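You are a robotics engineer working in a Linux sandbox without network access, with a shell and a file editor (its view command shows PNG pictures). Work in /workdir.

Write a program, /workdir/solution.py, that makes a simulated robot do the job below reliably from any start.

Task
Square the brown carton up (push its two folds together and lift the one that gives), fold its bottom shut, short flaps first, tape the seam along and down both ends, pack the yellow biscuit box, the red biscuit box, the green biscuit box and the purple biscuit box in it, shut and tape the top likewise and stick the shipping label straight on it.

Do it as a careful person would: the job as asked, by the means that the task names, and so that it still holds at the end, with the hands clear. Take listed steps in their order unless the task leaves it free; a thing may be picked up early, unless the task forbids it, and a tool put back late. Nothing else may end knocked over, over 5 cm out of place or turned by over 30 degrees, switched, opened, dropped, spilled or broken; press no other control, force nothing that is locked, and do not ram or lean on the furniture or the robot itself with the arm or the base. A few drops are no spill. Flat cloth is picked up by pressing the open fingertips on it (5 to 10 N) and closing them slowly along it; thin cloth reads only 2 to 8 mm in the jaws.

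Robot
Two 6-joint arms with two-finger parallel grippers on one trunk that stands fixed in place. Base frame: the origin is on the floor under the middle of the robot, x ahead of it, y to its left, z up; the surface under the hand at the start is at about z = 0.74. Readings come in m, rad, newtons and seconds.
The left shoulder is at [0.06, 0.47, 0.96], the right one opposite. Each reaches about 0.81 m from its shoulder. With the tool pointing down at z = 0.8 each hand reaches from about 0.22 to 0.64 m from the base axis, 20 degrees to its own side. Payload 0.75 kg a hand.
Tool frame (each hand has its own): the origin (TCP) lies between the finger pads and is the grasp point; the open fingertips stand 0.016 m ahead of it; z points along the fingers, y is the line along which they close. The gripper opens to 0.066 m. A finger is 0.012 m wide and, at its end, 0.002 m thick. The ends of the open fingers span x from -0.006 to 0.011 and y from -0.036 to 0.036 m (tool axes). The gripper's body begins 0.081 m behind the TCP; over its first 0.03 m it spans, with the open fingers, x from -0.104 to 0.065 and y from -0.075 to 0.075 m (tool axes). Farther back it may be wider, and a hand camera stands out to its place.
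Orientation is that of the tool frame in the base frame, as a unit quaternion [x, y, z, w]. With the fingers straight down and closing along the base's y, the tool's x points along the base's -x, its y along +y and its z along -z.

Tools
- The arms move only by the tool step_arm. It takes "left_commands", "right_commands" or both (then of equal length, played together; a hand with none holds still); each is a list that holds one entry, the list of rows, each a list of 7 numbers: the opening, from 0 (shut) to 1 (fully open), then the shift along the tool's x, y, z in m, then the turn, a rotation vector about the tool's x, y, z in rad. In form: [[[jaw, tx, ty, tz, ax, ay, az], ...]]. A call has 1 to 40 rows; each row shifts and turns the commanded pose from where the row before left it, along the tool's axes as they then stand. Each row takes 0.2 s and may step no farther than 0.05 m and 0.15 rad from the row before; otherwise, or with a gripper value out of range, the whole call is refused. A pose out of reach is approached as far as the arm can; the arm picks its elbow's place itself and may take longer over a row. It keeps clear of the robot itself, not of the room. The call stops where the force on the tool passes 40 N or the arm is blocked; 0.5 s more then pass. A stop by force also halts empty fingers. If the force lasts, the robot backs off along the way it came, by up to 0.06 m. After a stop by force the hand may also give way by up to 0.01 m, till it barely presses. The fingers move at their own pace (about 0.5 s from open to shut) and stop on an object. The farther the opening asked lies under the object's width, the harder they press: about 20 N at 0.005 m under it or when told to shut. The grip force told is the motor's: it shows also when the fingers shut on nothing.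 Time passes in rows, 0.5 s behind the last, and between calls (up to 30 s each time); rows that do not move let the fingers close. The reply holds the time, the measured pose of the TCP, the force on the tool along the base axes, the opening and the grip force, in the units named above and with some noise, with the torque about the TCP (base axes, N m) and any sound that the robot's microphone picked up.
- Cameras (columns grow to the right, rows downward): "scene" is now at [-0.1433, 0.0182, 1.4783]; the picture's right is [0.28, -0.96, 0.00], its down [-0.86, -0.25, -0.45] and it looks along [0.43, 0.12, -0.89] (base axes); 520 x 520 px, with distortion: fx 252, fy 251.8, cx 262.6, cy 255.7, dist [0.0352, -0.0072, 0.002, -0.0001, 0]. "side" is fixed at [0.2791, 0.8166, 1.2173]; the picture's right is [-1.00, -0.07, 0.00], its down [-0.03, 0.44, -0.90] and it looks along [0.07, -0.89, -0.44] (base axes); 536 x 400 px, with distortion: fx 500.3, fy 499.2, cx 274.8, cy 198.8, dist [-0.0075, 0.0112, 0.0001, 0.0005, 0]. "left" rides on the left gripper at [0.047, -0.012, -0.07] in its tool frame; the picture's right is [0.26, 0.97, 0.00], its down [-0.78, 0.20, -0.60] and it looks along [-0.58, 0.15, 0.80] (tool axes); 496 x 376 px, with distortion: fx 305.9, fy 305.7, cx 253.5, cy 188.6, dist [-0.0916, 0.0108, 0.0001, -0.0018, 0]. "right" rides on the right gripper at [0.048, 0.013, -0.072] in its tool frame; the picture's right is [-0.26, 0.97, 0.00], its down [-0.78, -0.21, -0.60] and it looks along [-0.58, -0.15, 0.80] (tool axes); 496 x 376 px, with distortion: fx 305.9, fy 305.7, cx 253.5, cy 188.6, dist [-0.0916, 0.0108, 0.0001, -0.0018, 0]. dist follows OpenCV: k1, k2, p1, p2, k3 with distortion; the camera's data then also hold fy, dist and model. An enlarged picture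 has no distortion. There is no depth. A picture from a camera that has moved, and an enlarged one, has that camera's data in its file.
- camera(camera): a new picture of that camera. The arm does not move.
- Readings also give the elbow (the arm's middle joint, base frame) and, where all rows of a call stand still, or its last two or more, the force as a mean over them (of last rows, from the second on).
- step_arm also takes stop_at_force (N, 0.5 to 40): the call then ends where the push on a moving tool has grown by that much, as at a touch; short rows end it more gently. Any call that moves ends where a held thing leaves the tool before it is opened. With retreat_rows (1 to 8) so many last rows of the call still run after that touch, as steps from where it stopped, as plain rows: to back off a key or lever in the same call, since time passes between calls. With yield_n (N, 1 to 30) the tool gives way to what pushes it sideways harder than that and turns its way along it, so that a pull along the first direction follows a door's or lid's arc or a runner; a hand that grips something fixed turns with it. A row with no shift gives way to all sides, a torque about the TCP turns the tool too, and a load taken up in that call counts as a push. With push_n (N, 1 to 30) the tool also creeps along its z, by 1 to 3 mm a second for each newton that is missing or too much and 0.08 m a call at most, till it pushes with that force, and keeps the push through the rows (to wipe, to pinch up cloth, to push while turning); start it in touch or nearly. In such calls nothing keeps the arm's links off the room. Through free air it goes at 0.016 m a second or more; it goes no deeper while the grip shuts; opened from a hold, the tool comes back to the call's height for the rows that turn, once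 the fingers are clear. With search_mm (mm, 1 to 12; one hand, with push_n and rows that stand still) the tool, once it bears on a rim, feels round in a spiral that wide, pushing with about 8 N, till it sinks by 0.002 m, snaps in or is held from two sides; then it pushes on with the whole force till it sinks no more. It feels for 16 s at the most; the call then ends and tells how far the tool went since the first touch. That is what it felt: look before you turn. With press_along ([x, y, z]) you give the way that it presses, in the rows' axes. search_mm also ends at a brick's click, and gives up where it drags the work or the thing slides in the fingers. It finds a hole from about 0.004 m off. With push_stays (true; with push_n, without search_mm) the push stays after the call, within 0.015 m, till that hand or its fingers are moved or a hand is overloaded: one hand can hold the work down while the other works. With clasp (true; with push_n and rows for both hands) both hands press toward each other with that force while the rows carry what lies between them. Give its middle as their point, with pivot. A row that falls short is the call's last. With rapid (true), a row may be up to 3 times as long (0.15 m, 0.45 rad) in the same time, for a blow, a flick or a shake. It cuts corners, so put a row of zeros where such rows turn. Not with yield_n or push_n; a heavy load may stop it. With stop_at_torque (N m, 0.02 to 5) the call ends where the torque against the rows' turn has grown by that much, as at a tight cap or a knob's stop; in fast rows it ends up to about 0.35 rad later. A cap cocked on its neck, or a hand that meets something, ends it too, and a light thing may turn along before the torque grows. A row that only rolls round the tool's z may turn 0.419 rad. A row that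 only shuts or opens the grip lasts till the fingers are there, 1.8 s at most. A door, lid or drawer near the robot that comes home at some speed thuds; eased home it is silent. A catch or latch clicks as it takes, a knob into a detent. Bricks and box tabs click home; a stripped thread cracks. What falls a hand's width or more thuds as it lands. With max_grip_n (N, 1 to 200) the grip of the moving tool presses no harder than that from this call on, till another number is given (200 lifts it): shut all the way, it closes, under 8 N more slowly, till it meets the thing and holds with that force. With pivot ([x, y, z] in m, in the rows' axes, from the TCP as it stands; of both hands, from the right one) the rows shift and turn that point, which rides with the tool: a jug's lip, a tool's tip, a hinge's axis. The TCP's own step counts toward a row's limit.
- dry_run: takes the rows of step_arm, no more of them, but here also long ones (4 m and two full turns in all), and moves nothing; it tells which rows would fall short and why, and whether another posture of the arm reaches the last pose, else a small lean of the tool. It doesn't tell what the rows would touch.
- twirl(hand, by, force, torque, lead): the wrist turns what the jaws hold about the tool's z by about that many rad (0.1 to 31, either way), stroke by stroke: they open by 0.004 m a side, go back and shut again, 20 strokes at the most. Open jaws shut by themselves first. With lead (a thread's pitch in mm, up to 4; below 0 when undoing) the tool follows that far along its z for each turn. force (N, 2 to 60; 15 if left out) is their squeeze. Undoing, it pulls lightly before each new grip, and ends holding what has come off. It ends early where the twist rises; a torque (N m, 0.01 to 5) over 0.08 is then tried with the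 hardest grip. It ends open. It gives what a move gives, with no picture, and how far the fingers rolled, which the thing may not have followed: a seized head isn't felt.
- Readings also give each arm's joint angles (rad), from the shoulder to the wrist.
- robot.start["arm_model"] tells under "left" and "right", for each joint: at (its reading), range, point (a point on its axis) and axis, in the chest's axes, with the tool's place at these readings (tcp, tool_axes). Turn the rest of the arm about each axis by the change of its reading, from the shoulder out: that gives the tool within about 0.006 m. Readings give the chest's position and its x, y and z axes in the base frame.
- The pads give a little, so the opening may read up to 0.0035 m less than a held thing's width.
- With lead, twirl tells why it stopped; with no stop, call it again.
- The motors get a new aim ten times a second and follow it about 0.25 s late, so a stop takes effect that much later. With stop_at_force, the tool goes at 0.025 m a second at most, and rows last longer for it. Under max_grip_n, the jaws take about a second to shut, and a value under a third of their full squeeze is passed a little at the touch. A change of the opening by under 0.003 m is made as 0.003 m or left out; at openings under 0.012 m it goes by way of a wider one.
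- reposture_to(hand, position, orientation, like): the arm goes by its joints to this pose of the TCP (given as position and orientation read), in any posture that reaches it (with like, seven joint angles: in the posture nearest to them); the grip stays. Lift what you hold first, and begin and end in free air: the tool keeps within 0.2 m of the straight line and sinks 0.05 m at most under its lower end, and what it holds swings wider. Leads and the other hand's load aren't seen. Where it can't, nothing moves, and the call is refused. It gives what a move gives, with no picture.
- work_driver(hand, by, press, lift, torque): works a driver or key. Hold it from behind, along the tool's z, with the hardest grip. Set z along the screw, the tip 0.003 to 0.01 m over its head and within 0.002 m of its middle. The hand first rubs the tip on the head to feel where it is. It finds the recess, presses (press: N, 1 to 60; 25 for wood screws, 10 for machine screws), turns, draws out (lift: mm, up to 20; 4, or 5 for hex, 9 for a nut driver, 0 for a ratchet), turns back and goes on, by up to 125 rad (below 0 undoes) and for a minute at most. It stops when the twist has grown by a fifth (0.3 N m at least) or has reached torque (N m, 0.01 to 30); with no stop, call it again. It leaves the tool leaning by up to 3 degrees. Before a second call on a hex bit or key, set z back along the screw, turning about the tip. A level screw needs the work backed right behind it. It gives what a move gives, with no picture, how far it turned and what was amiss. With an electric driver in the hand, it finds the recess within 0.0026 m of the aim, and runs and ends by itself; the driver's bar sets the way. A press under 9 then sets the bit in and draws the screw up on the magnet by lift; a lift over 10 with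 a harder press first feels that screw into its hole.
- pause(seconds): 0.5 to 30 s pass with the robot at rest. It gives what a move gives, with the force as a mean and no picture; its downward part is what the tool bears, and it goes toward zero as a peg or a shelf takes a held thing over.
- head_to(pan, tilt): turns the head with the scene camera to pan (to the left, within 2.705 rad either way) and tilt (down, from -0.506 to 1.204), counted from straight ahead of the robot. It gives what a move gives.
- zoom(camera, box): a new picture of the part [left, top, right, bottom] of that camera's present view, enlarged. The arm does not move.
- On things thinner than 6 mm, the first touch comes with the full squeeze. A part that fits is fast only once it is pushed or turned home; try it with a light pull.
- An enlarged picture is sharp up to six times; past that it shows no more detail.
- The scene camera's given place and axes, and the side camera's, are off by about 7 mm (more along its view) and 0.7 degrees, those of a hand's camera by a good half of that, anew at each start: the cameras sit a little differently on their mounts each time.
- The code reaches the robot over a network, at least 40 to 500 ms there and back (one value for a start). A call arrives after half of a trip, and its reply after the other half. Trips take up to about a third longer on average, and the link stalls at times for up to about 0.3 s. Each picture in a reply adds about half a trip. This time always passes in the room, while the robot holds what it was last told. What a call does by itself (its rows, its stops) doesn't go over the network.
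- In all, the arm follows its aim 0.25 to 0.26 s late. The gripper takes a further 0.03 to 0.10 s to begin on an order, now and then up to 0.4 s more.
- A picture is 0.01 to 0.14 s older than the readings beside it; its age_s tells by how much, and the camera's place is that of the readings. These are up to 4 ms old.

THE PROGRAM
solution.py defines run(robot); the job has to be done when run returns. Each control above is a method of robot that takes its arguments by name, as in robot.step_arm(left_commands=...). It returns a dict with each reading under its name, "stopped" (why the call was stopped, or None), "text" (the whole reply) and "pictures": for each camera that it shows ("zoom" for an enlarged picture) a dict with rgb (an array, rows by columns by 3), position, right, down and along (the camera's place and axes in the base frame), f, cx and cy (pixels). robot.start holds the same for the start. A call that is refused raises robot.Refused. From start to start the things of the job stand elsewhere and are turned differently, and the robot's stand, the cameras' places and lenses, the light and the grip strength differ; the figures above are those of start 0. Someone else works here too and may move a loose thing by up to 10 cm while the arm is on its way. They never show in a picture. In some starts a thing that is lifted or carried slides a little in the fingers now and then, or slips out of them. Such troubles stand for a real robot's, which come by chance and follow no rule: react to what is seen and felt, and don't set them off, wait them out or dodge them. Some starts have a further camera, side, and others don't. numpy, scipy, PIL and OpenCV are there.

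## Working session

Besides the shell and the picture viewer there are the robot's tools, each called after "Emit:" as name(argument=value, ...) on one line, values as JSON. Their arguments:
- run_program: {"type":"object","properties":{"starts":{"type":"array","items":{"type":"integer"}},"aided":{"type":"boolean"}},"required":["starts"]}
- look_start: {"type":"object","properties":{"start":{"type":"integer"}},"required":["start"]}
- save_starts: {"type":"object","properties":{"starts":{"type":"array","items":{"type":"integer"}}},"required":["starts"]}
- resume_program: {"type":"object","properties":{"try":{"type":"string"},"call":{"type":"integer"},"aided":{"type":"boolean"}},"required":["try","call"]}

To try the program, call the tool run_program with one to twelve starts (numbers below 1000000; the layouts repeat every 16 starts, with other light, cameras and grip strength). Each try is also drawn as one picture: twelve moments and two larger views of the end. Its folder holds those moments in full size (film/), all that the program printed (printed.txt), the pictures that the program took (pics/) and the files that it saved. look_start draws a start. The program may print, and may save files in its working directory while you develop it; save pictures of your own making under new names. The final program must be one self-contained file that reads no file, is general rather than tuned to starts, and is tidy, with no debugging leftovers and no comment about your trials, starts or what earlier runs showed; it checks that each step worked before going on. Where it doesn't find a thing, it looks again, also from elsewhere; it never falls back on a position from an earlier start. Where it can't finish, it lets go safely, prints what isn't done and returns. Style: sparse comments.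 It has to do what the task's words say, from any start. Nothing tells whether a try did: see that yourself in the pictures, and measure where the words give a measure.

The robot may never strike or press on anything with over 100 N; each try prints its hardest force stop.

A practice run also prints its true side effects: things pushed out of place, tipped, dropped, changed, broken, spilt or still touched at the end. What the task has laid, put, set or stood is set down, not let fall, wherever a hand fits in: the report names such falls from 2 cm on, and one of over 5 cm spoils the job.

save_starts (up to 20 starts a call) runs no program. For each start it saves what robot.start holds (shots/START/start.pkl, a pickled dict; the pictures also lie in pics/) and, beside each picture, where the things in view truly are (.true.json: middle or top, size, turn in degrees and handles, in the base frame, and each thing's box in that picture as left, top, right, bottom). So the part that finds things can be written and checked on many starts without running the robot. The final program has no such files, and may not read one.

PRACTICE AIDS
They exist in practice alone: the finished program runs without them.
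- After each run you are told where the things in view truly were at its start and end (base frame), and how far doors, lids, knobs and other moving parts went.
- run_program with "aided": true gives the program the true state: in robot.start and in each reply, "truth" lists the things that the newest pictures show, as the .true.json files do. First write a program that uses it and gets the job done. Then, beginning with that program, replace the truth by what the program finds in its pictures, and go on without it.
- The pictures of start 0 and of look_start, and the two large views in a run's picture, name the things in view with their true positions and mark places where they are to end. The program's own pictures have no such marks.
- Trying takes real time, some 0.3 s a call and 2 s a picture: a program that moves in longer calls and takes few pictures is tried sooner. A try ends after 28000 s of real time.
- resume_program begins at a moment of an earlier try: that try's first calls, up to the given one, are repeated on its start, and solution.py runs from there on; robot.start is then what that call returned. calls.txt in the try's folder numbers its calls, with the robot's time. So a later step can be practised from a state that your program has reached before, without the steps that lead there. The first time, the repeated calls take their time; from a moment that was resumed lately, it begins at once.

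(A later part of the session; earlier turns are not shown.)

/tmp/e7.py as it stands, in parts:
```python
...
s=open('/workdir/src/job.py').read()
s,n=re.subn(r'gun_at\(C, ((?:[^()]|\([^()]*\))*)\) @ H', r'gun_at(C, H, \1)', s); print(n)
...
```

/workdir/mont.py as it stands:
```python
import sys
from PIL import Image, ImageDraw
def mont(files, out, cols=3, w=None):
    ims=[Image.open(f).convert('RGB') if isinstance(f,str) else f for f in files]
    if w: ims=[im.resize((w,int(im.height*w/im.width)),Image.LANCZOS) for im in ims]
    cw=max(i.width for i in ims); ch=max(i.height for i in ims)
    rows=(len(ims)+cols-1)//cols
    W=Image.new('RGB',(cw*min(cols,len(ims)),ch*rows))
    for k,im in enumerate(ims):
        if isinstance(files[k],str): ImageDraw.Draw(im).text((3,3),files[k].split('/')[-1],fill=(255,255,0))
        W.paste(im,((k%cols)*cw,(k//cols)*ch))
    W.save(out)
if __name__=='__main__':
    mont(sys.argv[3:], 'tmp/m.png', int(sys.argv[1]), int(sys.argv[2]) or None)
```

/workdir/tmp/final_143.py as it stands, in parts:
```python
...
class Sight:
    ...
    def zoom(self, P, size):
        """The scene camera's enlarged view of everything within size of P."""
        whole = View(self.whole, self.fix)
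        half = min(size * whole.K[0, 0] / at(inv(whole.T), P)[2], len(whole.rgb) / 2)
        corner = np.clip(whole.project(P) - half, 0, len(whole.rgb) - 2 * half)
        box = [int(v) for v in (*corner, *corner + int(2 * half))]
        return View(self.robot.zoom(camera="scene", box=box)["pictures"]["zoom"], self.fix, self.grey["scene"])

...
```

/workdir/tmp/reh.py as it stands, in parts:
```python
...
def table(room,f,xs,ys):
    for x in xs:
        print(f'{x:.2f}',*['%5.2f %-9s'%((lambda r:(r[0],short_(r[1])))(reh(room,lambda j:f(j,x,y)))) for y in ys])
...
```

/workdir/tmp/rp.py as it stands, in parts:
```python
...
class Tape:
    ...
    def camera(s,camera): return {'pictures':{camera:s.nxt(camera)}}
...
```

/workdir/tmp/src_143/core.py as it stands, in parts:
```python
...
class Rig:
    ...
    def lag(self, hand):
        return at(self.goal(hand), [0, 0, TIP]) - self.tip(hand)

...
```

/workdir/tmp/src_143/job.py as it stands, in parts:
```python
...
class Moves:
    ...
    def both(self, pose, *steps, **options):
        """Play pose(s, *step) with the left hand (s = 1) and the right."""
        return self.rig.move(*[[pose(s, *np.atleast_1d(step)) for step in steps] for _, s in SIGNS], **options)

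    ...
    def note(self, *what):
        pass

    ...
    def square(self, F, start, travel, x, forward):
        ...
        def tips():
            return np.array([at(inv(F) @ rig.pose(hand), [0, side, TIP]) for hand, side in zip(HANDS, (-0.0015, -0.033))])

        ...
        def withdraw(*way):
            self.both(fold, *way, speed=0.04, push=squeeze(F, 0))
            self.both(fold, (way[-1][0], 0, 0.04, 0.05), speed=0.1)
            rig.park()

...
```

```bash
cd /workdir && grep -n "note(" src/job.py | sed -n 1,14p; grep -n "def square" -A 92 src/job.py | sed -n 58,93p; sed -n 120,175p src/dev.py; sed -n 50,66p runs/139_start118/log.txt | cut -c1-200
```

```text
157:        self.note(f"rated {step.__name__} {merit:.2f}", best)
187:        self.note("pinched")
191:    def note(self, *what):
224:            self.note("short", 1000 * short[1][:2], 1000 * short[-1][:2], 1000 * offset[1][2], 1000 * offset[-1][2])
264:            if angle in (30, 75, 137): self.note(f"{angle}")
297:            self.note("felt", 1000 * tips()[:, 2])
307:            self.note("ahead", stage[0], 1000 * ahead)
371:        self.note("bent")
396:            self.note("bent")
400:        self.note("short over")
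435:        self.note("slid")
437:        self.note("bent")
455:        self.note("pressed")
480:        self.note("hanging")
290-        rig.settle(*HANDS, within=0.002)
291-        self.sight.confirm("carton")
292-        trim = 0.0
293-        if shut:
294-            rig.move(beside(1, 0, 0.008), beside(-1, 0, 0.003), speed=0.03, rest=1)
295-            rig.feel(*HANDS)
296-            table = dict(zip(table, tips()[:, 2]))
297-            self.note("felt", 1000 * tips()[:, 2])
298-            self.both(beside, (start, 0.004), (start, 0), speed=0.03, push={"left": -3 * Z}, rest=1)
299-            for back in (0.02, 0.017, 0.014, 0.008, 0.002):
300-                rig.go("right", fold(-1, start, 0, back, trim), speed=0.03, rest=1)
301-                trim += 0.8 * np.clip(rig.lag("right")[2] - trim, -0.003, 0.003)
302-        else:
303-            rig.place(beside(1, start, 0), beside(-1, start, 0), speed=0.03)
304-        play = press(start, 0, 5, trim)
305-        for stage in [stage for stage in SQUARING if stage[0] > start + 1]:
306-            ahead = press(*stage) - play
307-            self.note("ahead", stage[0], 1000 * ahead)
308-            if shut and 30 <= stage[0] <= 60 and not -0.55 * (0.334 - np.linalg.norm(diagonal(stage[0]))) < ahead < 0.015:
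309-                self.notch = np.clip(self.notch - 0.0013 * np.sign(ahead), -0.002, 0.002)
310-                give_up()
311-                raise Failed("the carton did not open")
312-        rig.pause(6)
313-        for stage in ((120, 21, 4), (105, 11, 2), (90, 3, 0)):
314-            press(*stage)
315-        rig.fits(part(F, [0, -travel * cos(start), 0.07], [0.227, 0.21, 0.14]))
316-        withdraw((88, 0, 0.002, 0.002, roll), (82, 0, 0.006, 0.002, roll), (78, 0, 0.03, 0.002))
317-        return F @ frame(None, [0, -travel * cos(start), 0])
318-
319-    def stand(self, K, C, pitch=41):
320-        """Take the lying carton by the short flaps at its near end and stand it with that end up."""
321-        rig = self.rig
322-        end = C @ frame(np.column_stack([Y, X, -Z]), [0, 0, -WALL / 2])
323-        R = aim([0, -cos(pitch), sin(pitch)], X)
324-        R = R if R[1, 0] < 0 else R @ turn(Z, 180)
325-
def as_module():
    m = types.ModuleType(Rig.__module__); m.__dict__.update(globals()); sys.modules[Rig.__module__] = m
def checkpoint(job, n):
    robot = job.rig.robot; job.rig.robot = job.sight.robot = None
    pickle.dump((CALLS[0], n, job, dict(FAULTS)), open(f"cp{n}.pkl", "wb")); job.rig.robot = job.sight.robot = robot
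T0 = time.time()
def run(robot):
    import warnings; warnings.simplefilter('ignore')
    as_module(); OPT.update(OPTIONS); robot = Counter(robot)
    try:
        if OPT.get("cp"):
            CALLS[0], n, job, faults = pickle.load(open("/workdir/runs/" + OPT["cp"], "rb")); FAULTS.update(faults); job.rig.robot = job.sight.robot = robot; job.rig.sounds = ""; job.packed = set(job.packed); job.plans = getattr(job, "plans", {}); job.creased = False; job.label_yaw = None; job.top = getattr(job, "top", None); job.rig.awake = time.monotonic()
            if OPT.get("call"): CALLS[0] = OPT["call"]; job.rig.reply = robot.start; job.rig.rebase(*HANDS)
        else:
            rig = Rig(robot); job, n = Job(rig, Sight(rig)), 0
        OPT.get("main", carry_out)(job, n)
        peek(job, "end", 0.15); log("## end", CALLS[0], true_carton(), f"real={time.time() - T0:.0f}")
    except Exception as e:
        log("!! CRASH", repr(e), [(f.name, f.lineno) for f in traceback.extract_tb(e.__traceback__)[1:]])

_square = Moves.square
def square(self, *a):
    if type(self.rig) is not Rig or not OPT.get("trace"): return _square(self, *a)
    rig = self.rig; self.args = a; checkpoint(self, f"s{CALLS[0]}"); log("square", fmt(a), "cp", CALLS[0])
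    def step(**k):
        Rig.step(rig, **k); r = rig.reply
        P = [at(inv(a[0]) @ rig.pose(h), [0, side, TIP]) for h, side in zip(HANDS, (-0.0015, -0.033))]
        if P[0][2] < 0.012 and P[1][2] < OPT.get("upto", 0.05):
            log(f"  {CALLS[0]} L {1000*(P[0][1]-LONG):.1f} z{1000*P[0][2]:.1f}", mm(rig.lag("left")), np.round(r["left_ft_force"]).astype(int),
                f"R {1000*(P[1][1]+LONG+2*WIDE):.1f} z{1000*P[1][2]:.1f}", mm(rig.lag("right")), np.round(r["right_ft_force"]).astype(int))
    rig.step = step
    try: return _square(self, *a)
    finally: del rig.step
Moves.square = square
def square_test(job, n):
    try: job.square(*job.args)
    except Failed as e: log("FAILED", str(e)[:80])
  ahead 105 4.83
  ahead 120 2.36
  ahead 137 -21
  218 see carton [0.33 -0.143 7.69 90.6] 0.76 ?
## step 2 standing it bottom up try 0 call 218 t=372 real=262
  225 see carton [0.33 -0.143 7.73 90.6] 0.77 ?
  240 see carton [0.309 -0.0115 0.153 90.5 2.5 0.15 -1.79 0.659] 0.80 ?
## step 3 folding the bottom try 0 call 240 t=412 real=285
  248 see carton [0.309 -0.0115 0.0851 90.4 2.75 0.0914 -1.62 0.693] 0.79 ?
  269 see carton [0.308 -0.0112 1.46 92.2 0.715 81.6 -3.24 80.4] 0.81 ?
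  288 see carton [0.315 -0.0291 28.7 92.1 40.7 85.1 39.4 86] 0.75 ?
## step 4 taping the bottom try 0 call 288 t=598 real=392
  296 see carton [0.315 -0.0292 28.7 92 40.7 84.6 39.9 86.3] 0.75 ?
  297 see gun [0.426 -0.326 -0.935] 0.68 
  rated press_and_tack 0.99 [23 0]
?? 299 ["left hand out of reach, approached as far as the arm can: row 14 (row 14: the arm can't take that pose from this posture; short by 0.018 m and 0.087 rad)"]
  309 see carton [0.316 -0.0266 28.3 90.2 90 90.1 90.1 90] 0.75 0.318 -0.029 28 th88 
```

```bash
cd /workdir && cat > solution.py <<'EOF'
def run(robot):
    r = robot.start
    for k in ("left_position", "right_position", "left_ft_force", "right_ft_force"):
        print(k, r[k])
    robot.zoom(camera="scene", box=[230, 170, 370, 310])
    robot.camera(camera="side")
    robot.camera(camera="right")
    robot.camera(camera="left")
EOF
```

```text
(no output)
```

Emit:
resume_program(try="143_start150", call=184, aided=true)

```text
start 150: the program ran to its end; ended at 295 s after 4 calls; force stops 0; side effects: parcel left is still touched; picture: runs/144_start150/film.png
truly, at the start (base frame, m): brown carton middle [0.367, -0.024, 0.742], turned -114.0 degrees; yellow biscuit box middle [0.523, 0.175, 0.756], turned 85.0 degrees; brown carton inside top [0.331, -0.008, 0.811], turned -114.0 degrees; red biscuit box middle [0.538, 0.074, 0.756], turned -81.0 degrees; green biscuit box middle [0.541, -0.07, 0.756], turned -31.0 degrees; purple biscuit box middle [0.534, -0.194, 0.756], turned -35.0 degrees; shipping label middle [0.345, 0.192, 0.815], turned -82.0 degrees; label feeder middle [0.382, 0.197, 0.777], turned -82.0 degrees; brown carton left bottom flap middle [0.31, 0.037, 0.748], turned to 0.0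 degrees (shut 90.0, open 0.0); brown carton left wall middle [0.38, 0.006, 0.748], turned to 2.0 degrees (shut 90.0, open 0.0); brown carton front bottom flap middle [0.294, 0.009, 0.742], turned to 0.0 degrees (shut 90.0, open 0.0); brown carton back bottom flap middle [0.239, -0.115, 0.75], turned to 0.0 degrees (shut 90.0, open 0.0); brown carton back wall middle [0.313, -0.147, 0.75], turned to 178.0 degrees (shut 90.0, open 0.0); brown carton right bottom flap middle [0.23, -0.146, 0.744], turned to -0.0 degrees (shut 90.0, open 0.0); cashew cookie middle [0.341, 0.337, 0.759], turned 4.0 degrees; chocolate tart middle [0.283, 0.337, 0.759], turned -90.0 degrees
truly, at the end (base frame, m): brown carton middle [0.318, -0.147, 0.744], turned -87.0 degrees; yellow biscuit box middle [0.523, 0.175, 0.756], turned 85.0 degrees; red biscuit box middle [0.538, 0.074, 0.756], turned -81.0 degrees; green biscuit box middle [0.541, -0.07, 0.756], turned -31.0 degrees; purple biscuit box middle [0.534, -0.194, 0.756], turned -35.0 degrees; shipping label middle [0.345, 0.192, 0.815], turned -82.0 degrees; brown carton left wall middle [0.312, -0.021, 0.805], turned to 110.2 degrees (shut 90.0, open 0.0); brown carton left bottom flap middle [0.235, -0.024, 0.805], turned to 0.0 degrees (shut 90.0, open 0.0); brown carton right wall middle [0.322, -0.224, 0.812], turned to 110.2 degrees (shut 90.0, open 0.0); brown carton left top flap middle [0.388, -0.017, 0.805], turned to 0.0 degrees (shut 90.0, open 0.0); brown carton back wall middle [0.315, -0.097, 0.873], turned to 69.8 degrees (shut 90.0, open 0.0); brown carton right bottom flap middle [0.246, -0.227, 0.812], turned to -0.0 degrees (shut 90.0, open 0.0); brown carton right top flap middle [0.398, -0.22, 0.812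], turned to -0.0 degrees (shut 90.0, open 0.0); brown carton back bottom flap middle [0.235, -0.101, 0.873], turned to 0.0 degrees (shut 90.0, open 0.0); brown carton back top flap middle [0.395, -0.093, 0.873], turned to 0.0 degrees (shut 90.0, open 0.0); brown carton front bottom flap middle [0.238, -0.151, 0.744], turned to 0.1 degrees (shut 90.0, open 0.0)
truly, parts that move: brown carton left bottom flap turns from 90 (shut) to 0 (open) degrees: 0 at the start, 0 to 0 on the way, 0 at the end; brown carton left wall turns from 90 (shut) to 0 (open) degrees: 2 at the start, 2 to 135 on the way, 110.2 at the end; brown carton front bottom flap turns from 90 (shut) to 0 (open) degrees: 0 at the start, 0 to 0.1 on the way, 0.1 at the end; brown carton back bottom flap turns from 90 (shut) to 0 (open) degrees: 0 at the start, 0 to 0 on the way, 0 at the end; brown carton back wall turns from 90 (shut) to 0 (open) degrees: 178 at the start, 45 to 178 on the way, 69.8 at the end; brown carton right bottom flap turns from 90 (shut) to 0 (open) degrees: -0 at the start, -0 to -0 on the way, -0 at the end; brown carton left top flap turns from 90 (shut) to 0 (open) degrees: 0 at the start, 0 to 0 on the way, 0 at the end; brown carton front top flap turns from 90 (shut) to 0 (open) degrees: 0 at the start, 0 to 1.4 on the way, 1.4 at the end
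left_position [0.2954, -0.0108, 0.8002]
right_position [0.3189, -0.1907, 0.8995]
left_ft_force [-6.5, 13.1, 25.5]
right_ft_force [-4.0, -3.9, -1.1]
```

```bash
cd /workdir && cp tmp/final_143.py solution.py; ls runs/144_start150/pics | grep png | tail -5; python3 mont.py 2 800 $(ls runs/144_start150/pics/*.png | tail -4)
```

```text
216_zoom.png
217_side.png
218_right.png
219_left.png
```

View /workdir/tmp/m.png

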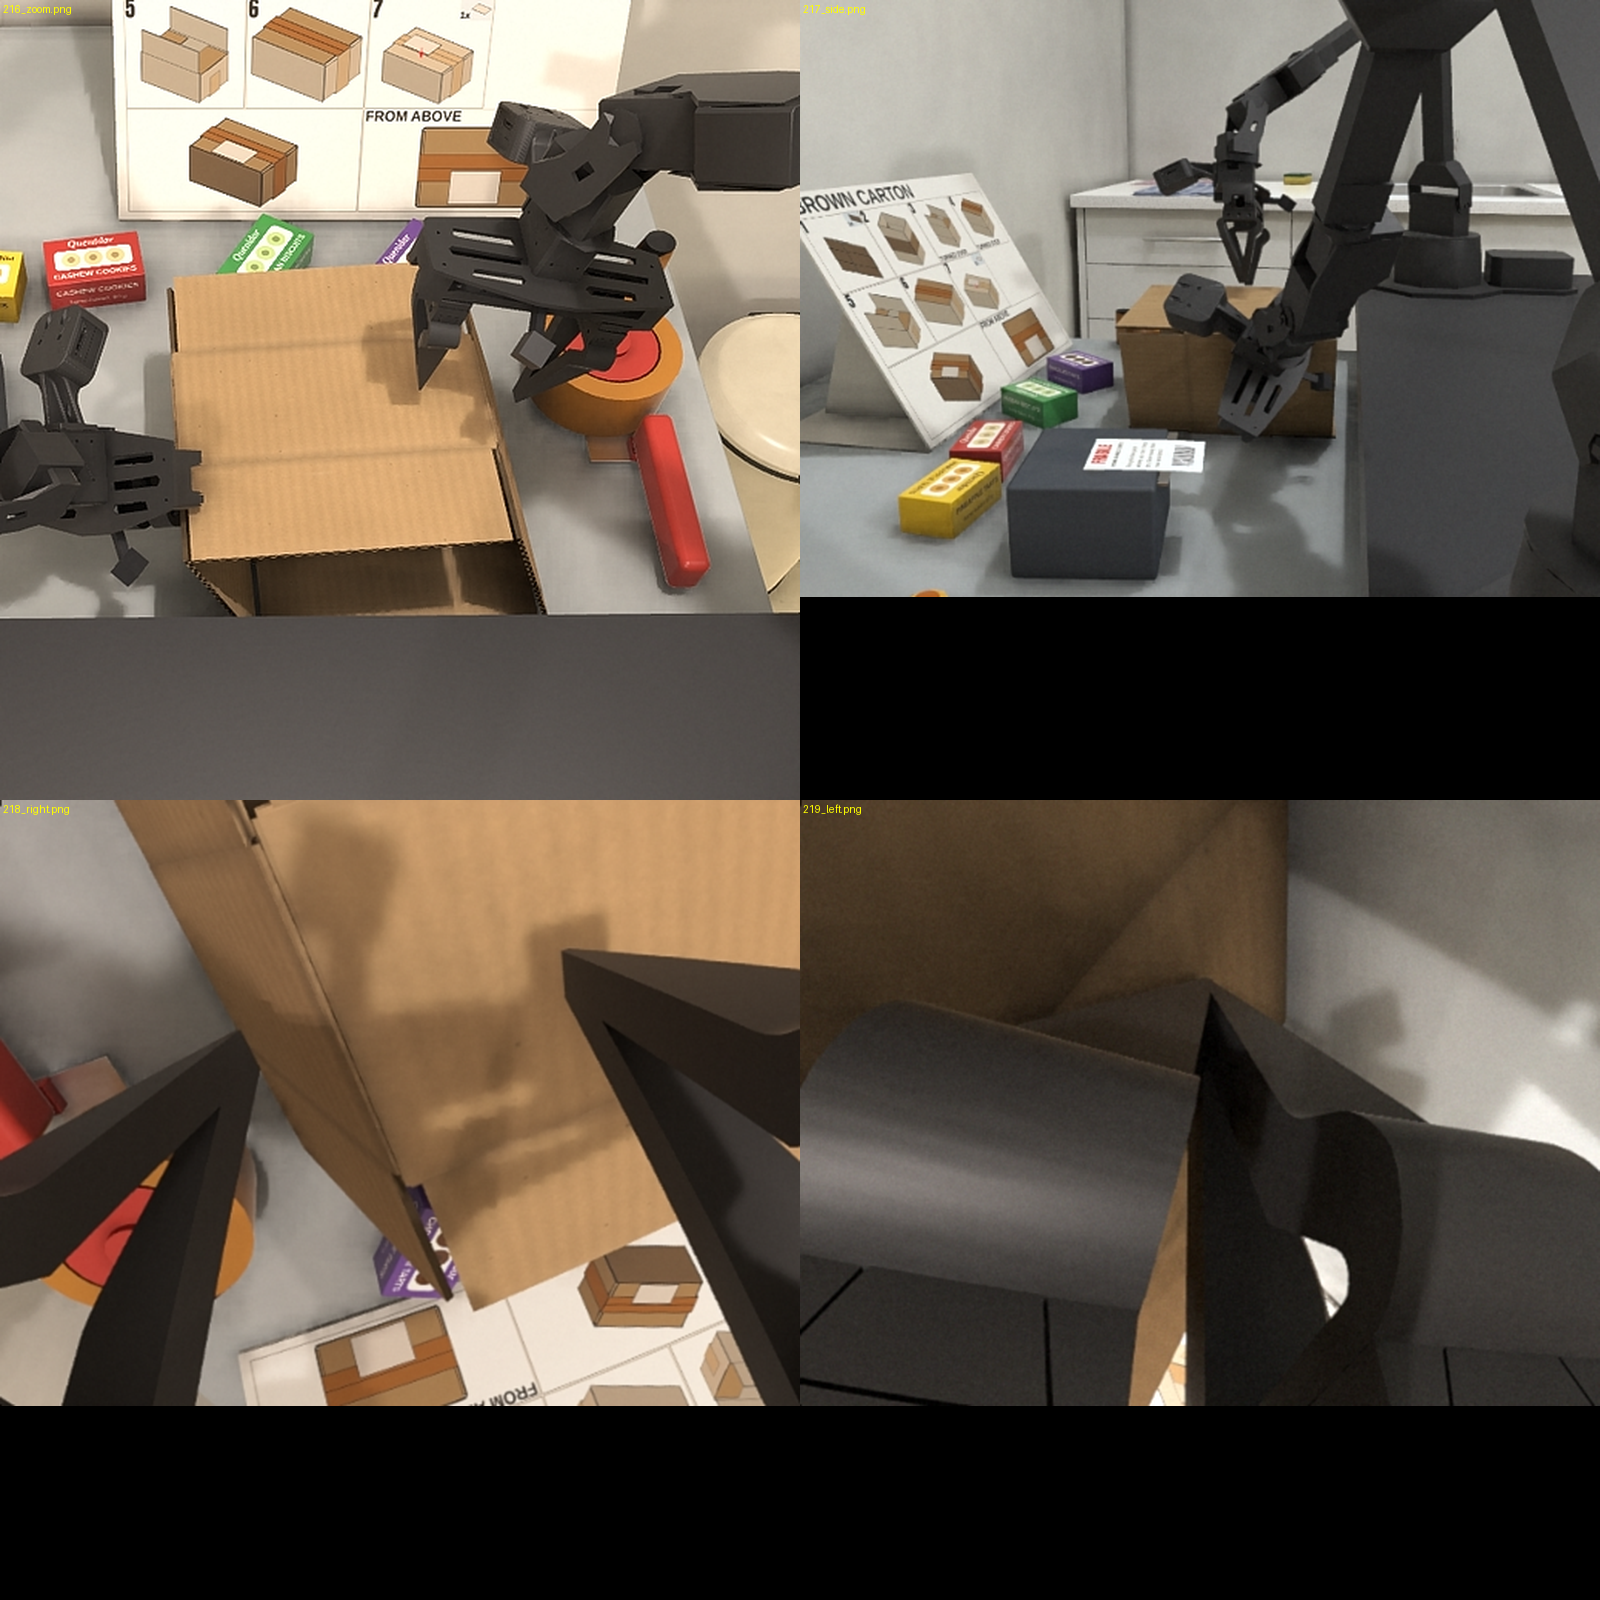

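```bash
cd /workdir && python3 - <<'EOF'
p='src/job.py'; s=open(p).read()
a='''            self.both(fold, (way[-1][0], 0, 0.04, 0.05), speed=0.1)
'''
b='''            self.both(fold, (way[-1][0], 0, 0.04, max(0.05, way[-1][3])), speed=0.1)
'''
assert s.count(a)==1; s=s.replace(a,b)
a='''        withdraw((88, 0, 0.002, 0.002, roll), (82, 0, 0.006, 0.002, roll), (78, 0, 0.03, 0.002))
'''
b='''        # If the fold has slid off the left fingertip, that hand rests on the carton's upper edge and has to rise first.
        height = tips()[0, 2] - table[1]
        self.note("height", 1000 * height, 1000 * rig.lag("left"), rig.reply["left_ft_force"], 1000 * rig.lag("right"))
        if height > 0.026:
            withdraw((90, 0, 0.002, height + 0.004), (90, 0, 0.03, height + 0.015))
        else:
            withdraw((88, 0, 0.002, 0.002, roll), (82, 0, 0.006, 0.002, roll), (78, 0, 0.03, 0.002))
'''
assert s.count(a)==1; s=s.replace(a,b); open(p,'w').write(s)
EOF
./B 'watch=False,tries=2,stop=2,trace=True,upto=0.0'
```

```text
(no output)
```

Emit:
run_program(starts=[150,118,86,80,83,149], aided=true)

```text
start 150: the program ran to its end; ended at 303 s after 188 calls; force stops 0; side effects: none; picture: runs/145_start150/film.png
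truly, at the start (base frame, m): brown carton middle [0.367, -0.024, 0.742], turned -114.0 degrees; yellow biscuit box middle [0.523, 0.175, 0.756], turned 85.0 degrees; brown carton inside top [0.331, -0.008, 0.811], turned -114.0 degrees; red biscuit box middle [0.538, 0.074, 0.756], turned -81.0 degrees; green biscuit box middle [0.541, -0.07, 0.756], turned -31.0 degrees; purple biscuit box middle [0.534, -0.194, 0.756], turned -35.0 degrees; shipping label middle [0.345, 0.192, 0.815], turned -82.0 degrees; label feeder middle [0.382, 0.197, 0.777], turned -82.0 degrees; brown carton left bottom flap middle [0.31, 0.037, 0.748], turned to 0.0 degrees (shut 90.0, open 0.0); brown carton left wall middle [0.38, 0.006, 0.748], turned to 2.0 degrees (shut 90.0, open 0.0); brown carton front bottom flap middle [0.294, 0.009, 0.742], turned to 0.0 degrees (shut 90.0, open 0.0); brown carton back bottom flap middle [0.239, -0.115, 0.75], turned to 0.0 degrees (shut 90.0, open 0.0); brown carton back wall middle [0.313, -0.147, 0.75], turned to 178.0 degrees (shut 90.0, open 0.0); brown carton right bottom flap middle [0.23, -0.146, 0.744], turned to -0.0 degrees (shut 90.0, open 0.0); cashew cookie middle [0.341, 0.337, 0.759], turned 4.0 degrees; chocolate tart middle [0.283, 0.337, 0.759], turned -90.0 degrees
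truly, at the end (base frame, m): brown carton middle [0.306, -0.147, 0.742], turned -86.0 degrees; yellow biscuit box middle [0.523, 0.175, 0.756], turned 85.0 degrees; brown carton inside top [0.267, -0.149, 0.811], turned -86.0 degrees; red biscuit box middle [0.538, 0.074, 0.756], turned -81.0 degrees; green biscuit box middle [0.541, -0.07, 0.756], turned -31.0 degrees; purple biscuit box middle [0.534, -0.194, 0.756], turned -35.0 degrees; shipping label middle [0.345, 0.192, 0.815], turned -82.0 degrees; cashew cookie middle [0.283, 0.453, 0.759], turned -90.0 degrees; tiffin handle middle [0.32, 0.595, 0.769], turned -90.0 degrees; baked pineapple tart middle [0.341, 0.453, 0.759], turned 51.0 degrees; black thumb nut middle [0.25, 0.563, 0.749], turned -90.0 degrees; baked pineapple tart middle [0.283, 0.395, 0.759], turned 4.0 degrees; chocolate tart middle [0.341, 0.395, 0.759], turned -43.0 degrees; chocolate tart middle [0.399, 0.453, 0.759], turned 4.0 degrees; chocolate tart middle [0.283, 0.337, 0.759], turned -90.0 degrees; chocolate tart middle [0.399, 0.395, 0.759], turned 51.0 degrees
truly, parts that move: brown carton left bottom flap turns from 90 (shut) to 0 (open) degrees: 0 at the start, 0 to 0 on the way, 0 at the end; brown carton left wall turns from 90 (shut) to 0 (open) degrees: 2 at the start, 2 to 135 on the way, 89.9 at the end; brown carton front bottom flap turns from 90 (shut) to 0 (open) degrees: 0 at the start, 0 to 0.1 on the way, 0.1 at the end; brown carton back bottom flap turns from 90 (shut) to 0 (open) degrees: 0 at the start, 0 to 0 on the way, 0 at the end; brown carton back wall turns from 90 (shut) to 0 (open) degrees: 178 at the start, 45 to 178 on the way, 90.1 at the end; brown carton right bottom flap turns from 90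 (shut) to 0 (open) degrees: -0 at the start, -0 to -0 on the way, 0 at the end; brown carton left top flap turns from 90 (shut) to 0 (open) degrees: 0 at the start, 0 to 0 on the way, 0 at the end; brown carton front top flap turns from 90 (shut) to 0 (open) degrees: 0 at the start, 0 to 1.6 on the way, 1.3 at the end

start 118: the program ran to its end; ended at 528 s after 311 calls; force stops 0; side effects: none; picture: runs/145_start118/film.png
truly, at the start (base frame, m): brown carton middle [0.367, -0.024, 0.742], turned -114.0 degrees; yellow biscuit box middle [0.523, 0.175, 0.756], turned 85.0 degrees; brown carton inside top [0.331, -0.008, 0.811], turned -114.0 degrees; red biscuit box middle [0.538, 0.074, 0.756], turned -81.0 degrees; green biscuit box middle [0.541, -0.069, 0.756], turned -31.0 degrees; purple biscuit box middle [0.534, -0.194, 0.756], turned -35.0 degrees; shipping label middle [0.345, 0.192, 0.815], turned -82.0 degrees; brown carton back wall middle [0.313, -0.147, 0.75], turned to 178.0 degrees (shut 90.0, open 0.0); brown carton back top flap middle [0.386, -0.179, 0.75], turned to 0.0 degrees (shut 90.0, open 0.0); brown carton back bottom flap middle [0.239, -0.115, 0.75], turned to 0.0 degrees (shut 90.0, open 0.0); brown carton right bottom flap middle [0.23, -0.146, 0.744], turned to -0.0 degrees (shut 90.0, open 0.0); label feeder middle [0.382, 0.197, 0.777], turned -82.0 degrees; brown carton front top flap middle [0.44, -0.056, 0.742], turned to 0.0 degrees (shut 90.0, open 0.0); brown carton left wall middle [0.38, 0.006, 0.748], turned to 2.0 degrees (shut 90.0, open 0.0); brown carton front bottom flap middle [0.294, 0.009, 0.742], turned to 0.0 degrees (shut 90.0, open 0.0); brown carton left top flap middle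 [0.45, -0.024, 0.748], turned to 0.0 degrees (shut 90.0, open 0.0)
truly, at the end (base frame, m): brown carton middle [0.316, -0.139, 0.742], turned -85.0 degrees; yellow biscuit box middle [0.523, 0.175, 0.756], turned 85.0 degrees; brown carton inside top [0.277, -0.143, 0.811], turned -85.0 degrees; red biscuit box middle [0.538, 0.074, 0.756], turned -81.0 degrees; green biscuit box middle [0.541, -0.069, 0.756], turned -31.0 degrees; purple biscuit box middle [0.534, -0.194, 0.756], turned -35.0 degrees; shipping label middle [0.345, 0.192, 0.815], turned -82.0 degrees; cashew cookie middle [0.283, 0.453, 0.759], turned -90.0 degrees; tiffin handle middle [0.32, 0.595, 0.769], turned -90.0 degrees; baked pineapple tart middle [0.341, 0.453, 0.759], turned 51.0 degrees; black thumb nut middle [0.25, 0.563, 0.749], turned -90.0 degrees; baked pineapple tart middle [0.283, 0.395, 0.759], turned 4.0 degrees; chocolate tart middle [0.341, 0.395, 0.759], turned -43.0 degrees; chocolate tart middle [0.399, 0.453, 0.759], turned 4.0 degrees; chocolate tart middle [0.283, 0.337, 0.759], turned -90.0 degrees; chocolate tart middle [0.399, 0.395, 0.759], turned 51.0 degrees
truly, parts that move: brown carton back wall turns from 90 (shut) to 0 (open) degrees: 178 at the start, 45 to 178 on the way, 90.7 at the end; brown carton back top flap turns from 90 (shut) to 0 (open) degrees: 0 at the start, 0 to 0 on the way, 0 at the end; brown carton back bottom flap turns from 90 (shut) to 0 (open) degrees: 0 at the start, 0 to 0 on the way, 0 at the end; brown carton right bottom flap turns from 90 (shut) to 0 (open) degrees: -0 at the start, -0 to -0 on the way, -0 at the end; brown carton front top flap turns from 90 (shut) to 0 (open) degrees: 0 at the start, 0 to 1.4 on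 the way, 1.3 at the end; brown carton left wall turns from 90 (shut) to 0 (open) degrees: 2 at the start, 2 to 135 on the way, 89.3 at the end; brown carton front bottom flap turns from 90 (shut) to 0 (open) degrees: 0 at the start, 0 to 0.2 on the way, 0.2 at the end; brown carton left top flap turns from 90 (shut) to 0 (open) degrees: 0 at the start, 0 to 0 on the way, 0 at the end
While squaring the carton: the carton did not stay open.

start 86: the program ran to its end; ended at 352 s after 216 calls; force stops 0; side effects: none; picture: runs/145_start86/film.png
truly, at the start (base frame, m): yellow biscuit box middle [0.523, 0.175, 0.756], turned 85.0 degrees; brown carton inside top [0.331, -0.008, 0.811], turned -114.0 degrees; red biscuit box middle [0.538, 0.074, 0.756], turned -81.0 degrees; green biscuit box middle [0.541, -0.07, 0.756], turned -31.0 degrees; purple biscuit box middle [0.534, -0.194, 0.756], turned -35.0 degrees; shipping label middle [0.345, 0.192, 0.815], turned -82.0 degrees; label feeder middle [0.382, 0.197, 0.777], turned -82.0 degrees; brown carton back top flap middle [0.386, -0.179, 0.75], turned to 0.0 degrees (shut 90.0, open 0.0); brown carton back wall middle [0.313, -0.147, 0.75], turned to 178.0 degrees (shut 90.0, open 0.0); red tape gun middle [0.389, -0.336, 0.769], turned -1.0 degrees; brown carton left bottom flap middle [0.31, 0.037, 0.748], turned to 0.0 degrees (shut 90.0, open 0.0); brown carton back bottom flap middle [0.239, -0.115, 0.75], turned to 0.0 degrees (shut 90.0, open 0.0); brown carton front top flap middle [0.44, -0.056, 0.742], turned to 0.0 degrees (shut 90.0, open 0.0); brown carton right bottom flap middle [0.23, -0.146, 0.744], turned to -0.0 degrees (shut 90.0, open 0.0); brown carton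 left wall middle [0.38, 0.006, 0.748], turned to 2.0 degrees (shut 90.0, open 0.0); brown carton front bottom flap middle [0.294, 0.009, 0.742], turned to 0.0 degrees (shut 90.0, open 0.0)
truly, at the end (base frame, m): brown carton middle [0.311, -0.141, 0.742], turned -86.0 degrees; yellow biscuit box middle [0.523, 0.175, 0.756], turned 85.0 degrees; brown carton inside top [0.271, -0.144, 0.811], turned -86.0 degrees; red biscuit box middle [0.538, 0.074, 0.756], turned -81.0 degrees; green biscuit box middle [0.541, -0.07, 0.756], turned -31.0 degrees; purple biscuit box middle [0.534, -0.194, 0.756], turned -35.0 degrees; shipping label middle [0.345, 0.192, 0.815], turned -82.0 degrees; cashew cookie middle [0.283, 0.453, 0.759], turned -90.0 degrees; tiffin handle middle [0.32, 0.595, 0.769], turned -90.0 degrees; baked pineapple tart middle [0.341, 0.453, 0.759], turned 51.0 degrees; black thumb nut middle [0.25, 0.563, 0.749], turned -90.0 degrees; baked pineapple tart middle [0.283, 0.395, 0.759], turned 4.0 degrees; chocolate tart middle [0.341, 0.395, 0.759], turned -43.0 degrees; chocolate tart middle [0.399, 0.453, 0.759], turned 4.0 degrees; chocolate tart middle [0.283, 0.337, 0.759], turned -90.0 degrees; chocolate tart middle [0.399, 0.395, 0.759], turned 51.0 degrees
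truly, parts that move: brown carton back top flap turns from 90 (shut) to 0 (open) degrees: 0 at the start, 0 to 0 on the way, 0 at the end; brown carton back wall turns from 90 (shut) to 0 (open) degrees: 178 at the start, 45 to 178 on the way, 95.9 at the end; brown carton left bottom flap turns from 90 (shut) to 0 (open) degrees: 0 at the start, 0 to 0 on the way, 0 at the end; brown carton back bottom flap turns from 90 (shut) to 0 (open) degrees: 0 at the start, 0 to 0 on the way, 0 at the end; brown carton front top flap turns from 90 (shut) to 0 (open) degrees: 0 at the start, 0 to 1.7 on the way, 1.3 at the end; brown carton right bottom flap turns from 90 (shut) to 0 (open) degrees: -0 at the start, -0 to -0 on the way, 0 at the end; brown carton left wall turns from 90 (shut) to 0 (open) degrees: 2 at the start, 2 to 135 on the way, 84.1 at the end; brown carton front bottom flap turns from 90 (shut) to 0 (open) degrees: 0 at the start, 0 to 0.1 on the way, 0.1 at the end

start 80: the program ran to its end; ended at 455 s after 271 calls; force stops 0; side effects: none; picture: runs/145_start80/film.png
truly, at the start (base frame, m): yellow biscuit box middle [0.527, 0.162, 0.756], turned 110.0 degrees; brown carton inside top [0.212, 0.024, 0.811], turned -102.0 degrees; red biscuit box middle [0.4, 0.151, 0.756], turned 57.0 degrees; green biscuit box middle [0.523, 0.033, 0.756], turned -115.0 degrees; purple biscuit box middle [0.419, -0.078, 0.756], turned 0.0 degrees; shipping label middle [0.362, 0.313, 0.815], turned -91.0 degrees; label feeder middle [0.4, 0.312, 0.777], turned -91.0 degrees; baked pineapple tart middle [0.407, 0.437, 0.759], turned -43.0 degrees; cashew cookie middle [0.349, 0.437, 0.759], turned 51.0 degrees; cashew cookie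 middle [0.407, 0.495, 0.759], turned -43.0 degrees; brown carton left top flap middle [0.332, 0.032, 0.748], turned to 0.0 degrees (shut 90.0, open 0.0); brown carton front top flap middle [0.33, 0.0, 0.742], turned to 0.0 degrees (shut 90.0, open 0.0); brown carton back top flap middle [0.302, -0.133, 0.75], turned to 0.0 degrees (shut 90.0, open 0.0); chocolate tart middle [0.349, 0.495, 0.759], turned 51.0 degrees; brown carton left wall middle [0.258, 0.048, 0.748], turned to 2.0 degrees (shut 90.0, open 0.0); cashew cookie middle [0.291, 0.437, 0.759], turned 4.0 degrees
truly, at the end (base frame, m): brown carton middle [0.327, -0.03, 0.742], turned -84.0 degrees; yellow biscuit box middle [0.527, 0.162, 0.756], turned 110.0 degrees; brown carton inside top [0.287, -0.034, 0.811], turned -84.0 degrees; red biscuit box middle [0.512, 0.247, 0.756], turned 0.0 degrees; green biscuit box middle [0.523, 0.033, 0.756], turned -115.0 degrees; purple biscuit box middle [0.508, -0.077, 0.756], turned 0.0 degrees; shipping label middle [0.362, 0.313, 0.815], turned -91.0 degrees; chocolate tart middle [0.291, 0.495, 0.759], turned -43.0 degrees; baked pineapple tart middle [0.233, 0.495, 0.759], turned 4.0 degrees; baked pineapple tart middle [0.291, 0.553, 0.759], turned 51.0 degrees; cashew cookie middle [0.291, 0.437, 0.759], turned 4.0 degrees; cashew cookie middle [0.233, 0.553, 0.759], turned -90.0 degrees; chocolate tart middle [0.233, 0.437, 0.759], turned -90.0 degrees; chocolate tart middle [0.349, 0.495, 0.759], turned 51.0 degrees; chocolate tart middle [0.349, 0.553, 0.759], turned 4.0 degrees; cashew cookie middle [0.349, 0.437, 0.759], turned 51.0 degrees
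truly, parts that move: brown carton left top flap turns from 90 (shut) to 0 (open) degrees: 0 at the start, 0 to 0.3 on the way, 0.2 at the end; brown carton front top flap turns from 90 (shut) to 0 (open) degrees: 0 at the start, 0 to 0.9 on the way, 0.9 at the end; brown carton back top flap turns from 90 (shut) to 0 (open) degrees: 0 at the start, 0 to 0.4 on the way, 0.4 at the end; brown carton left wall turns from 90 (shut) to 0 (open) degrees: 2 at the start, 2 to 135 on the way, 88.7 at the end; brown carton back wall turns from 90 (shut) to 0 (open) degrees: 178 at the start, 45 to 178 on the way, 91.3 at the end; brown carton left bottom flap turns from 90 (shut) to 0 (open) degrees: 0 at the start, 0 to 0 on the way, 0 at the end; brown carton front bottom flap turns from 90 (shut) to 0 (open) degrees: 0 at the start, 0 to 0.2 on the way, 0.1 at the end; brown carton back bottom flap turns from 90 (shut) to 0 (open) degrees: 0 at the start, 0 to 0 on the way, 0 at the end

start 83: the program ran to its end; ended at 242 s after 161 calls; force stops 0; side effects: none; picture: runs/145_start83/film.png
truly, at the start (base frame, m): brown carton middle [0.33, 0.002, 0.742], turned -90.0 degrees; yellow biscuit box middle [0.529, 0.051, 0.756], turned -179.0 degrees; brown carton inside top [0.29, 0.002, 0.811], turned -90.0 degrees; red biscuit box middle [0.515, -0.021, 0.756], turned -1.0 degrees; green biscuit box middle [0.515, -0.105, 0.756], turned 1.0 degrees; purple biscuit box middle [0.541, -0.204, 0.756], turned 139.0 degrees; shipping label middle [0.433, 0.2, 0.815], turned -90.0 degrees; brown carton left wall middle [0.33, 0.035, 0.748], turned to 2.0 degrees (shut 90.0, open 0.0); brown carton back wall middle [0.33, -0.132, 0.75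], turned to 178.0 degrees (shut 90.0, open 0.0); brown carton left top flap middle [0.406, 0.035, 0.748], turned to 0.0 degrees (shut 90.0, open 0.0); brown carton back bottom flap middle [0.25, -0.132, 0.75], turned to 0.0 degrees (shut 90.0, open 0.0); brown carton left bottom flap middle [0.254, 0.035, 0.748], turned to 0.0 degrees (shut 90.0, open 0.0); label feeder middle [0.471, 0.2, 0.777], turned -90.0 degrees; brown carton back top flap middle [0.41, -0.132, 0.75], turned to 0.0 degrees (shut 90.0, open 0.0); brown carton front top flap middle [0.41, 0.002, 0.742], turned to 0.0 degrees (shut 90.0, open 0.0); brown carton front bottom flap middle [0.25, 0.002, 0.742], turned to 0.0 degrees (shut 90.0, open 0.0)
truly, at the end (base frame, m): brown carton middle [0.322, -0.09, 0.742], turned -87.0 degrees; yellow biscuit box middle [0.529, 0.051, 0.756], turned -179.0 degrees; brown carton inside top [0.283, -0.092, 0.811], turned -87.0 degrees; red biscuit box middle [0.515, -0.021, 0.756], turned -1.0 degrees; green biscuit box middle [0.515, -0.105, 0.756], turned 1.0 degrees; purple biscuit box middle [0.541, -0.204, 0.756], turned 139.0 degrees; shipping label middle [0.433, 0.2, 0.815], turned -90.0 degrees; cashew cookie middle [0.283, 0.453, 0.759], turned -90.0 degrees; tiffin handle middle [0.32, 0.595, 0.769], turned -90.0 degrees; baked pineapple tart middle [0.341, 0.453, 0.759], turned 51.0 degrees; black thumb nut middle [0.25, 0.563, 0.749], turned -90.0 degrees; baked pineapple tart middle [0.283, 0.395, 0.759], turned 4.0 degrees; chocolate tart middle [0.341, 0.395, 0.759], turned -43.0 degrees; chocolate tart middle [0.399, 0.453, 0.759], turned 4.0 degrees; chocolate tart middle [0.283, 0.337, 0.759], turned -90.0 degrees; chocolate tart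 middle [0.399, 0.395, 0.759], turned 51.0 degrees
truly, parts that move: brown carton left wall turns from 90 (shut) to 0 (open) degrees: 2 at the start, 2 to 135 on the way, 89 at the end; brown carton back wall turns from 90 (shut) to 0 (open) degrees: 178 at the start, 45 to 178 on the way, 91 at the end; brown carton left top flap turns from 90 (shut) to 0 (open) degrees: 0 at the start, 0 to 0 on the way, 0 at the end; brown carton back bottom flap turns from 90 (shut) to 0 (open) degrees: 0 at the start, 0 to 0 on the way, 0 at the end; brown carton left bottom flap turns from 90 (shut) to 0 (open) degrees: 0 at the start, 0 to 0 on the way, 0 at the end; brown carton back top flap turns from 90 (shut) to 0 (open) degrees: 0 at the start, 0 to 0 on the way, 0 at the end; brown carton front top flap turns from 90 (shut) to 0 (open) degrees: 0 at the start, 0 to 1.6 on the way, 1.3 at the end; brown carton front bottom flap turns from 90 (shut) to 0 (open) degrees: 0 at the start, 0 to 0.1 on the way, 0.1 at the end

start 149: the program ran to its end; ended at 298 s after 193 calls; force stops 0; side effects: none; picture: runs/145_start149/film.png
truly, at the start (base frame, m): brown carton middle [0.33, -0.098, 0.742], turned -90.0 degrees; yellow biscuit box middle [0.515, -0.037, 0.756], turned 2.0 degrees; brown carton inside top [0.29, -0.098, 0.811], turned -90.0 degrees; red biscuit box middle [0.515, -0.121, 0.756], turned -1.0 degrees; green biscuit box middle [0.515, -0.205, 0.756], turned 1.0 degrees; purple biscuit box middle [0.498, -0.303, 0.756], turned 60.0 degrees; shipping label middle [0.433, 0.1, 0.815], turned -90.0 degrees; brown carton back wall middle [0.33, -0.232, 0.75], turned to 178.0 degrees (shut 90.0, open 0.0); brown carton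 back top flap middle [0.41, -0.232, 0.75], turned to 0.0 degrees (shut 90.0, open 0.0); brown carton right wall middle [0.33, -0.265, 0.744], turned to 2.0 degrees (shut 90.0, open 0.0); brown carton back bottom flap middle [0.25, -0.232, 0.75], turned to 0.0 degrees (shut 90.0, open 0.0); brown carton right bottom flap middle [0.254, -0.265, 0.744], turned to -0.0 degrees (shut 90.0, open 0.0); brown carton left bottom flap middle [0.254, -0.065, 0.748], turned to 0.0 degrees (shut 90.0, open 0.0); brown carton left wall middle [0.33, -0.065, 0.748], turned to 2.0 degrees (shut 90.0, open 0.0); brown carton front top flap middle [0.41, -0.098, 0.742], turned to 0.0 degrees (shut 90.0, open 0.0); brown carton left top flap middle [0.406, -0.065, 0.748], turned to 0.0 degrees (shut 90.0, open 0.0)
truly, at the end (base frame, m): brown carton middle [0.325, -0.131, 0.742], turned -88.0 degrees; yellow biscuit box middle [0.515, -0.037, 0.756], turned 2.0 degrees; brown carton inside top [0.286, -0.132, 0.811], turned -88.0 degrees; red biscuit box middle [0.515, -0.121, 0.756], turned -1.0 degrees; green biscuit box middle [0.515, -0.205, 0.756], turned 1.0 degrees; purple biscuit box middle [0.498, -0.303, 0.756], turned 60.0 degrees; shipping label middle [0.433, 0.1, 0.815], turned -90.0 degrees; tiffin handle middle [0.32, 0.495, 0.769], turned -90.0 degrees; black thumb nut middle [0.25, 0.463, 0.749], turned -90.0 degrees; red tape gun middle [0.383, -0.427, 0.769], turned 0.0 degrees; cashew cookie middle [0.283, 0.353, 0.759], turned -90.0 degrees; baked pineapple tart middle [0.341, 0.353, 0.759], turned 51.0 degrees; yellow tiffin tier middle [0.295, 0.65, 0.755], turned 0.0 degrees; tiffin carrier base middle [0.44, 0.5, 0.803], turned -90.0 degrees; chocolate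 tart middle [0.399, 0.353, 0.759], turned 4.0 degrees; baked pineapple tart middle [0.283, 0.295, 0.759], turned 4.0 degrees
truly, parts that move: brown carton back wall turns from 90 (shut) to 0 (open) degrees: 178 at the start, 45 to 178 on the way, 91.9 at the end; brown carton back top flap turns from 90 (shut) to 0 (open) degrees: 0 at the start, 0 to 0 on the way, 0 at the end; brown carton right wall turns from 90 (shut) to 0 (open) degrees: 2 at the start, 2 to 135 on the way, 88.1 at the end; brown carton back bottom flap turns from 90 (shut) to 0 (open) degrees: 0 at the start, 0 to 0 on the way, 0 at the end; brown carton right bottom flap turns from 90 (shut) to 0 (open) degrees: -0 at the start, -0 to -0 on the way, -0 at the end; brown carton left bottom flap turns from 90 (shut) to 0 (open) degrees: 0 at the start, 0 to 0 on the way, 0 at the end; brown carton left wall turns from 90 (shut) to 0 (open) degrees: 2 at the start, 2 to 135 on the way, 88.1 at the end; brown carton front top flap turns from 90 (shut) to 0 (open) degrees: 0 at the start, 0 to 0.1 on the way, 0.1 at the end
```

```bash
cd /workdir; for s in 150 118 86 80 83 149; do echo "== $s"; grep -v "^  [0-9]* L \|align\|see \(yellow\|red\|green\|purple\|gun\|feeder\)" runs/145_start$s/log.txt | awk '/^square \[/{f=1} f' | grep -v "ahead \(6\|7.5\|13\|20\) " | cut -c1-170 | tr '\n' '|' | cut -c1-1500; echo; done
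```

```text
== 150
square [(0.320 0.002 -1) 2 0.12 -0.035 27] cp 147|  felt [4.86 0.833]|  ahead 30 0.837|  ahead 45 7.94|  ahead 60 7.29|  ahead 75 8.29|  ahead 90 2.61|  ahead 105 4.32|  ahead 120 -1.65|  ahead 137 -21.3|  height 6.8 [-1.12 -4.69 5.15] [-2.3 7.5 4.1] [1.37 -1.9 0.62]|  188 see carton [0.307 -0.146 4.09 89.8] 0.80 ?|## step 2 standing it bottom up try 0 call 188 t=303 real=318|!! CRASH SystemError('stop') [('carry_out', 2545), ('job_note', 2663)]|

== 118
square [(0.321 -0.018 0) 2 0.09 -0.03 30] cp 176|  felt [5.01 0.3]|  ahead 30 12.8|  ahead 45 13.5|  ahead 60 2.42|  ahead 75 -12.9|  ahead 90 -10.4|  ahead 105 12.1|  ahead 120 11|  ahead 137 7.99|  height 10.6 [-0.258 -0.22 1.39] [-1.4 7.7 6.1] [-1.42 3.11 2.23]|  220 see carton [0.313 -0.124 4.14 94.9] 0.05 ?|  222 see carton [0.304 0.0135 4.38 4.42] 0.83 ?|!! TROUBLE 222 the carton did not stay open ['square_up']|## step 1 squaring the carton try 1 call 232 t=394 real=359|  240 see carton [0.304 0.0135 4.38 4.26] 0.84 ?|  rated drag 0.86 [(0.304 0.014 4) (0.320 0.010 0) 0 0]|  short [9.2 1.52] [-2.34 2.44] 1.61 6.16|  short [4.39 1.4] [-3.07 2.28] 1.61 6.16|  short [-1.51 0.0649] [-2.88 0.873] 1.61 6.16|  263 see carton [0.322 0.0107 0.526 3.93] 0.84 ?|  rated square 0.63 [(0.322 0.011 1) 2 0.12 -0.035 27]|square [(0.322 0.011 1) 2 0.12 -0.035 27] cp 269|  felt [4.72 0.403]|  ahead 30 6.62|  ahead 45 12.6|  ahead 60 9.71|  ahead 75 9.1|  ahead 90 0.758|  ahead 105 -2.25|  ahead 120 -9.96|  ahead 137 -25.3|  height 8.32 [-1.22 -3.09 3.63] [-2.2 7.3 4.5] [1.34 -3.05 0.667]|  311 see carton [0.316 -0.138 5.56 89.2] 0.78 ?|## step 2 standing it bottom up try 0 call 311 t=527 real=439|!! CRASH SystemError('stop') [('carry_out', 2545), ('job_note', 2663)]|

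== 86
square [(0.321 -0.019 -0) 2 0.09 -0.035 27] cp 175|  felt [6.92 1.32]|  ahead 30 1.83|  ahead 45 8.75|  ahead 60 9.39|  ahead 75 8.69|  ahead 90 7.65|  ahead 105 8.34|  ahead 120 3.58|  ahead 137 -21.3|  height 8.16 [-1.57 -2.9 3.79] [-2.1 6.7 3.7] [2.22 -3.06 1.43]|  216 see carton [0.311 -0.141 4.35 83.9] 0.80 ?|## step 2 standing it bottom up try 0 call 216 t=352 real=340|!! CRASH SystemError('stop') [('carry_out', 2545), ('job_note', 2663)]|

== 80
square [(0.337 0.119 -0) 2 0.12 -0.035 27] cp 228|?? 230 ["left hand out of reach, approached as far as the arm can: row 12 (row 12: the arm can't take that pose from this posture; short by 0.016 m and 0.087 rad)"]|  felt [6.56 0.47]|  ahead 30 11.2|  ahead 45 13.6|  ahead 60 10.3|  ahead 75 9.49|  ahead 90 9.13|  ahead 105 8.55|  ahead 120 5.48|  ahead 137 -21.6|  height 8.23 [2.98 -4.18 3.73] [-1.6 5 3.8] [1.41 -1.41 1.08]|  271 see carton [0.328 -0.0303 5.71 88.8] 0.72 ?|## step 2 standing it bottom up try 0 call 271 t=454 real=431|!! CRASH SystemError('stop') [('carry_out', 2545), ('job_note', 2663)]|

== 83
square [(0.334 0.002 -0) 2 0.09 -0.025 15] cp 119|  felt [4.56 0.981]|  ahead 30 -0.182|  ahead 45 0.583|  ahead 60 3.03|  ahead 75 4.72|  ahead 90 9.24|  ahead 105 8.82|  ahead 120 9.67|  ahead 137 -6.79|  height 6.57 [-2.33 -3.12 5.39] [-2.9 5.8 3.2] [-0.423 -1.44 -0.69]|  161 see carton [0.323 -0.0902 2.54 88.7] 0.75 ?|## step 2 standing it bottom up try 0 call 161 t=242 real=254|!! CRASH SystemError('stop') [('carry_out', 2545), ('job_note', 2663)]|

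== 149
square [(0.339 -0.099 -3) 2 0.03 -0.025 15] cp 149|  felt [4.68 0.928]|  ahead 30 0.166|  ahead 45 1.75|  ahead 60 5.51|  ahead 75 8.77|  ahead 90 9.01|  ahead 105 9.87|  ahead 120 8.56|  ahead 137 -7.91|  height 9.52 [-0.185 -1.72 2.44] [-2.7 6.4 3.7] [-2.14 1.16 -0.961]|  193 see carton [0.326 -0.13 2.45 87.9] 0.74 ?|## step 2 standing it bottom up try 0 call 193 t=298 real=302|!! CRASH SystemError('stop') [('carry_out', 2545), ('job_note', 2663)]|
```

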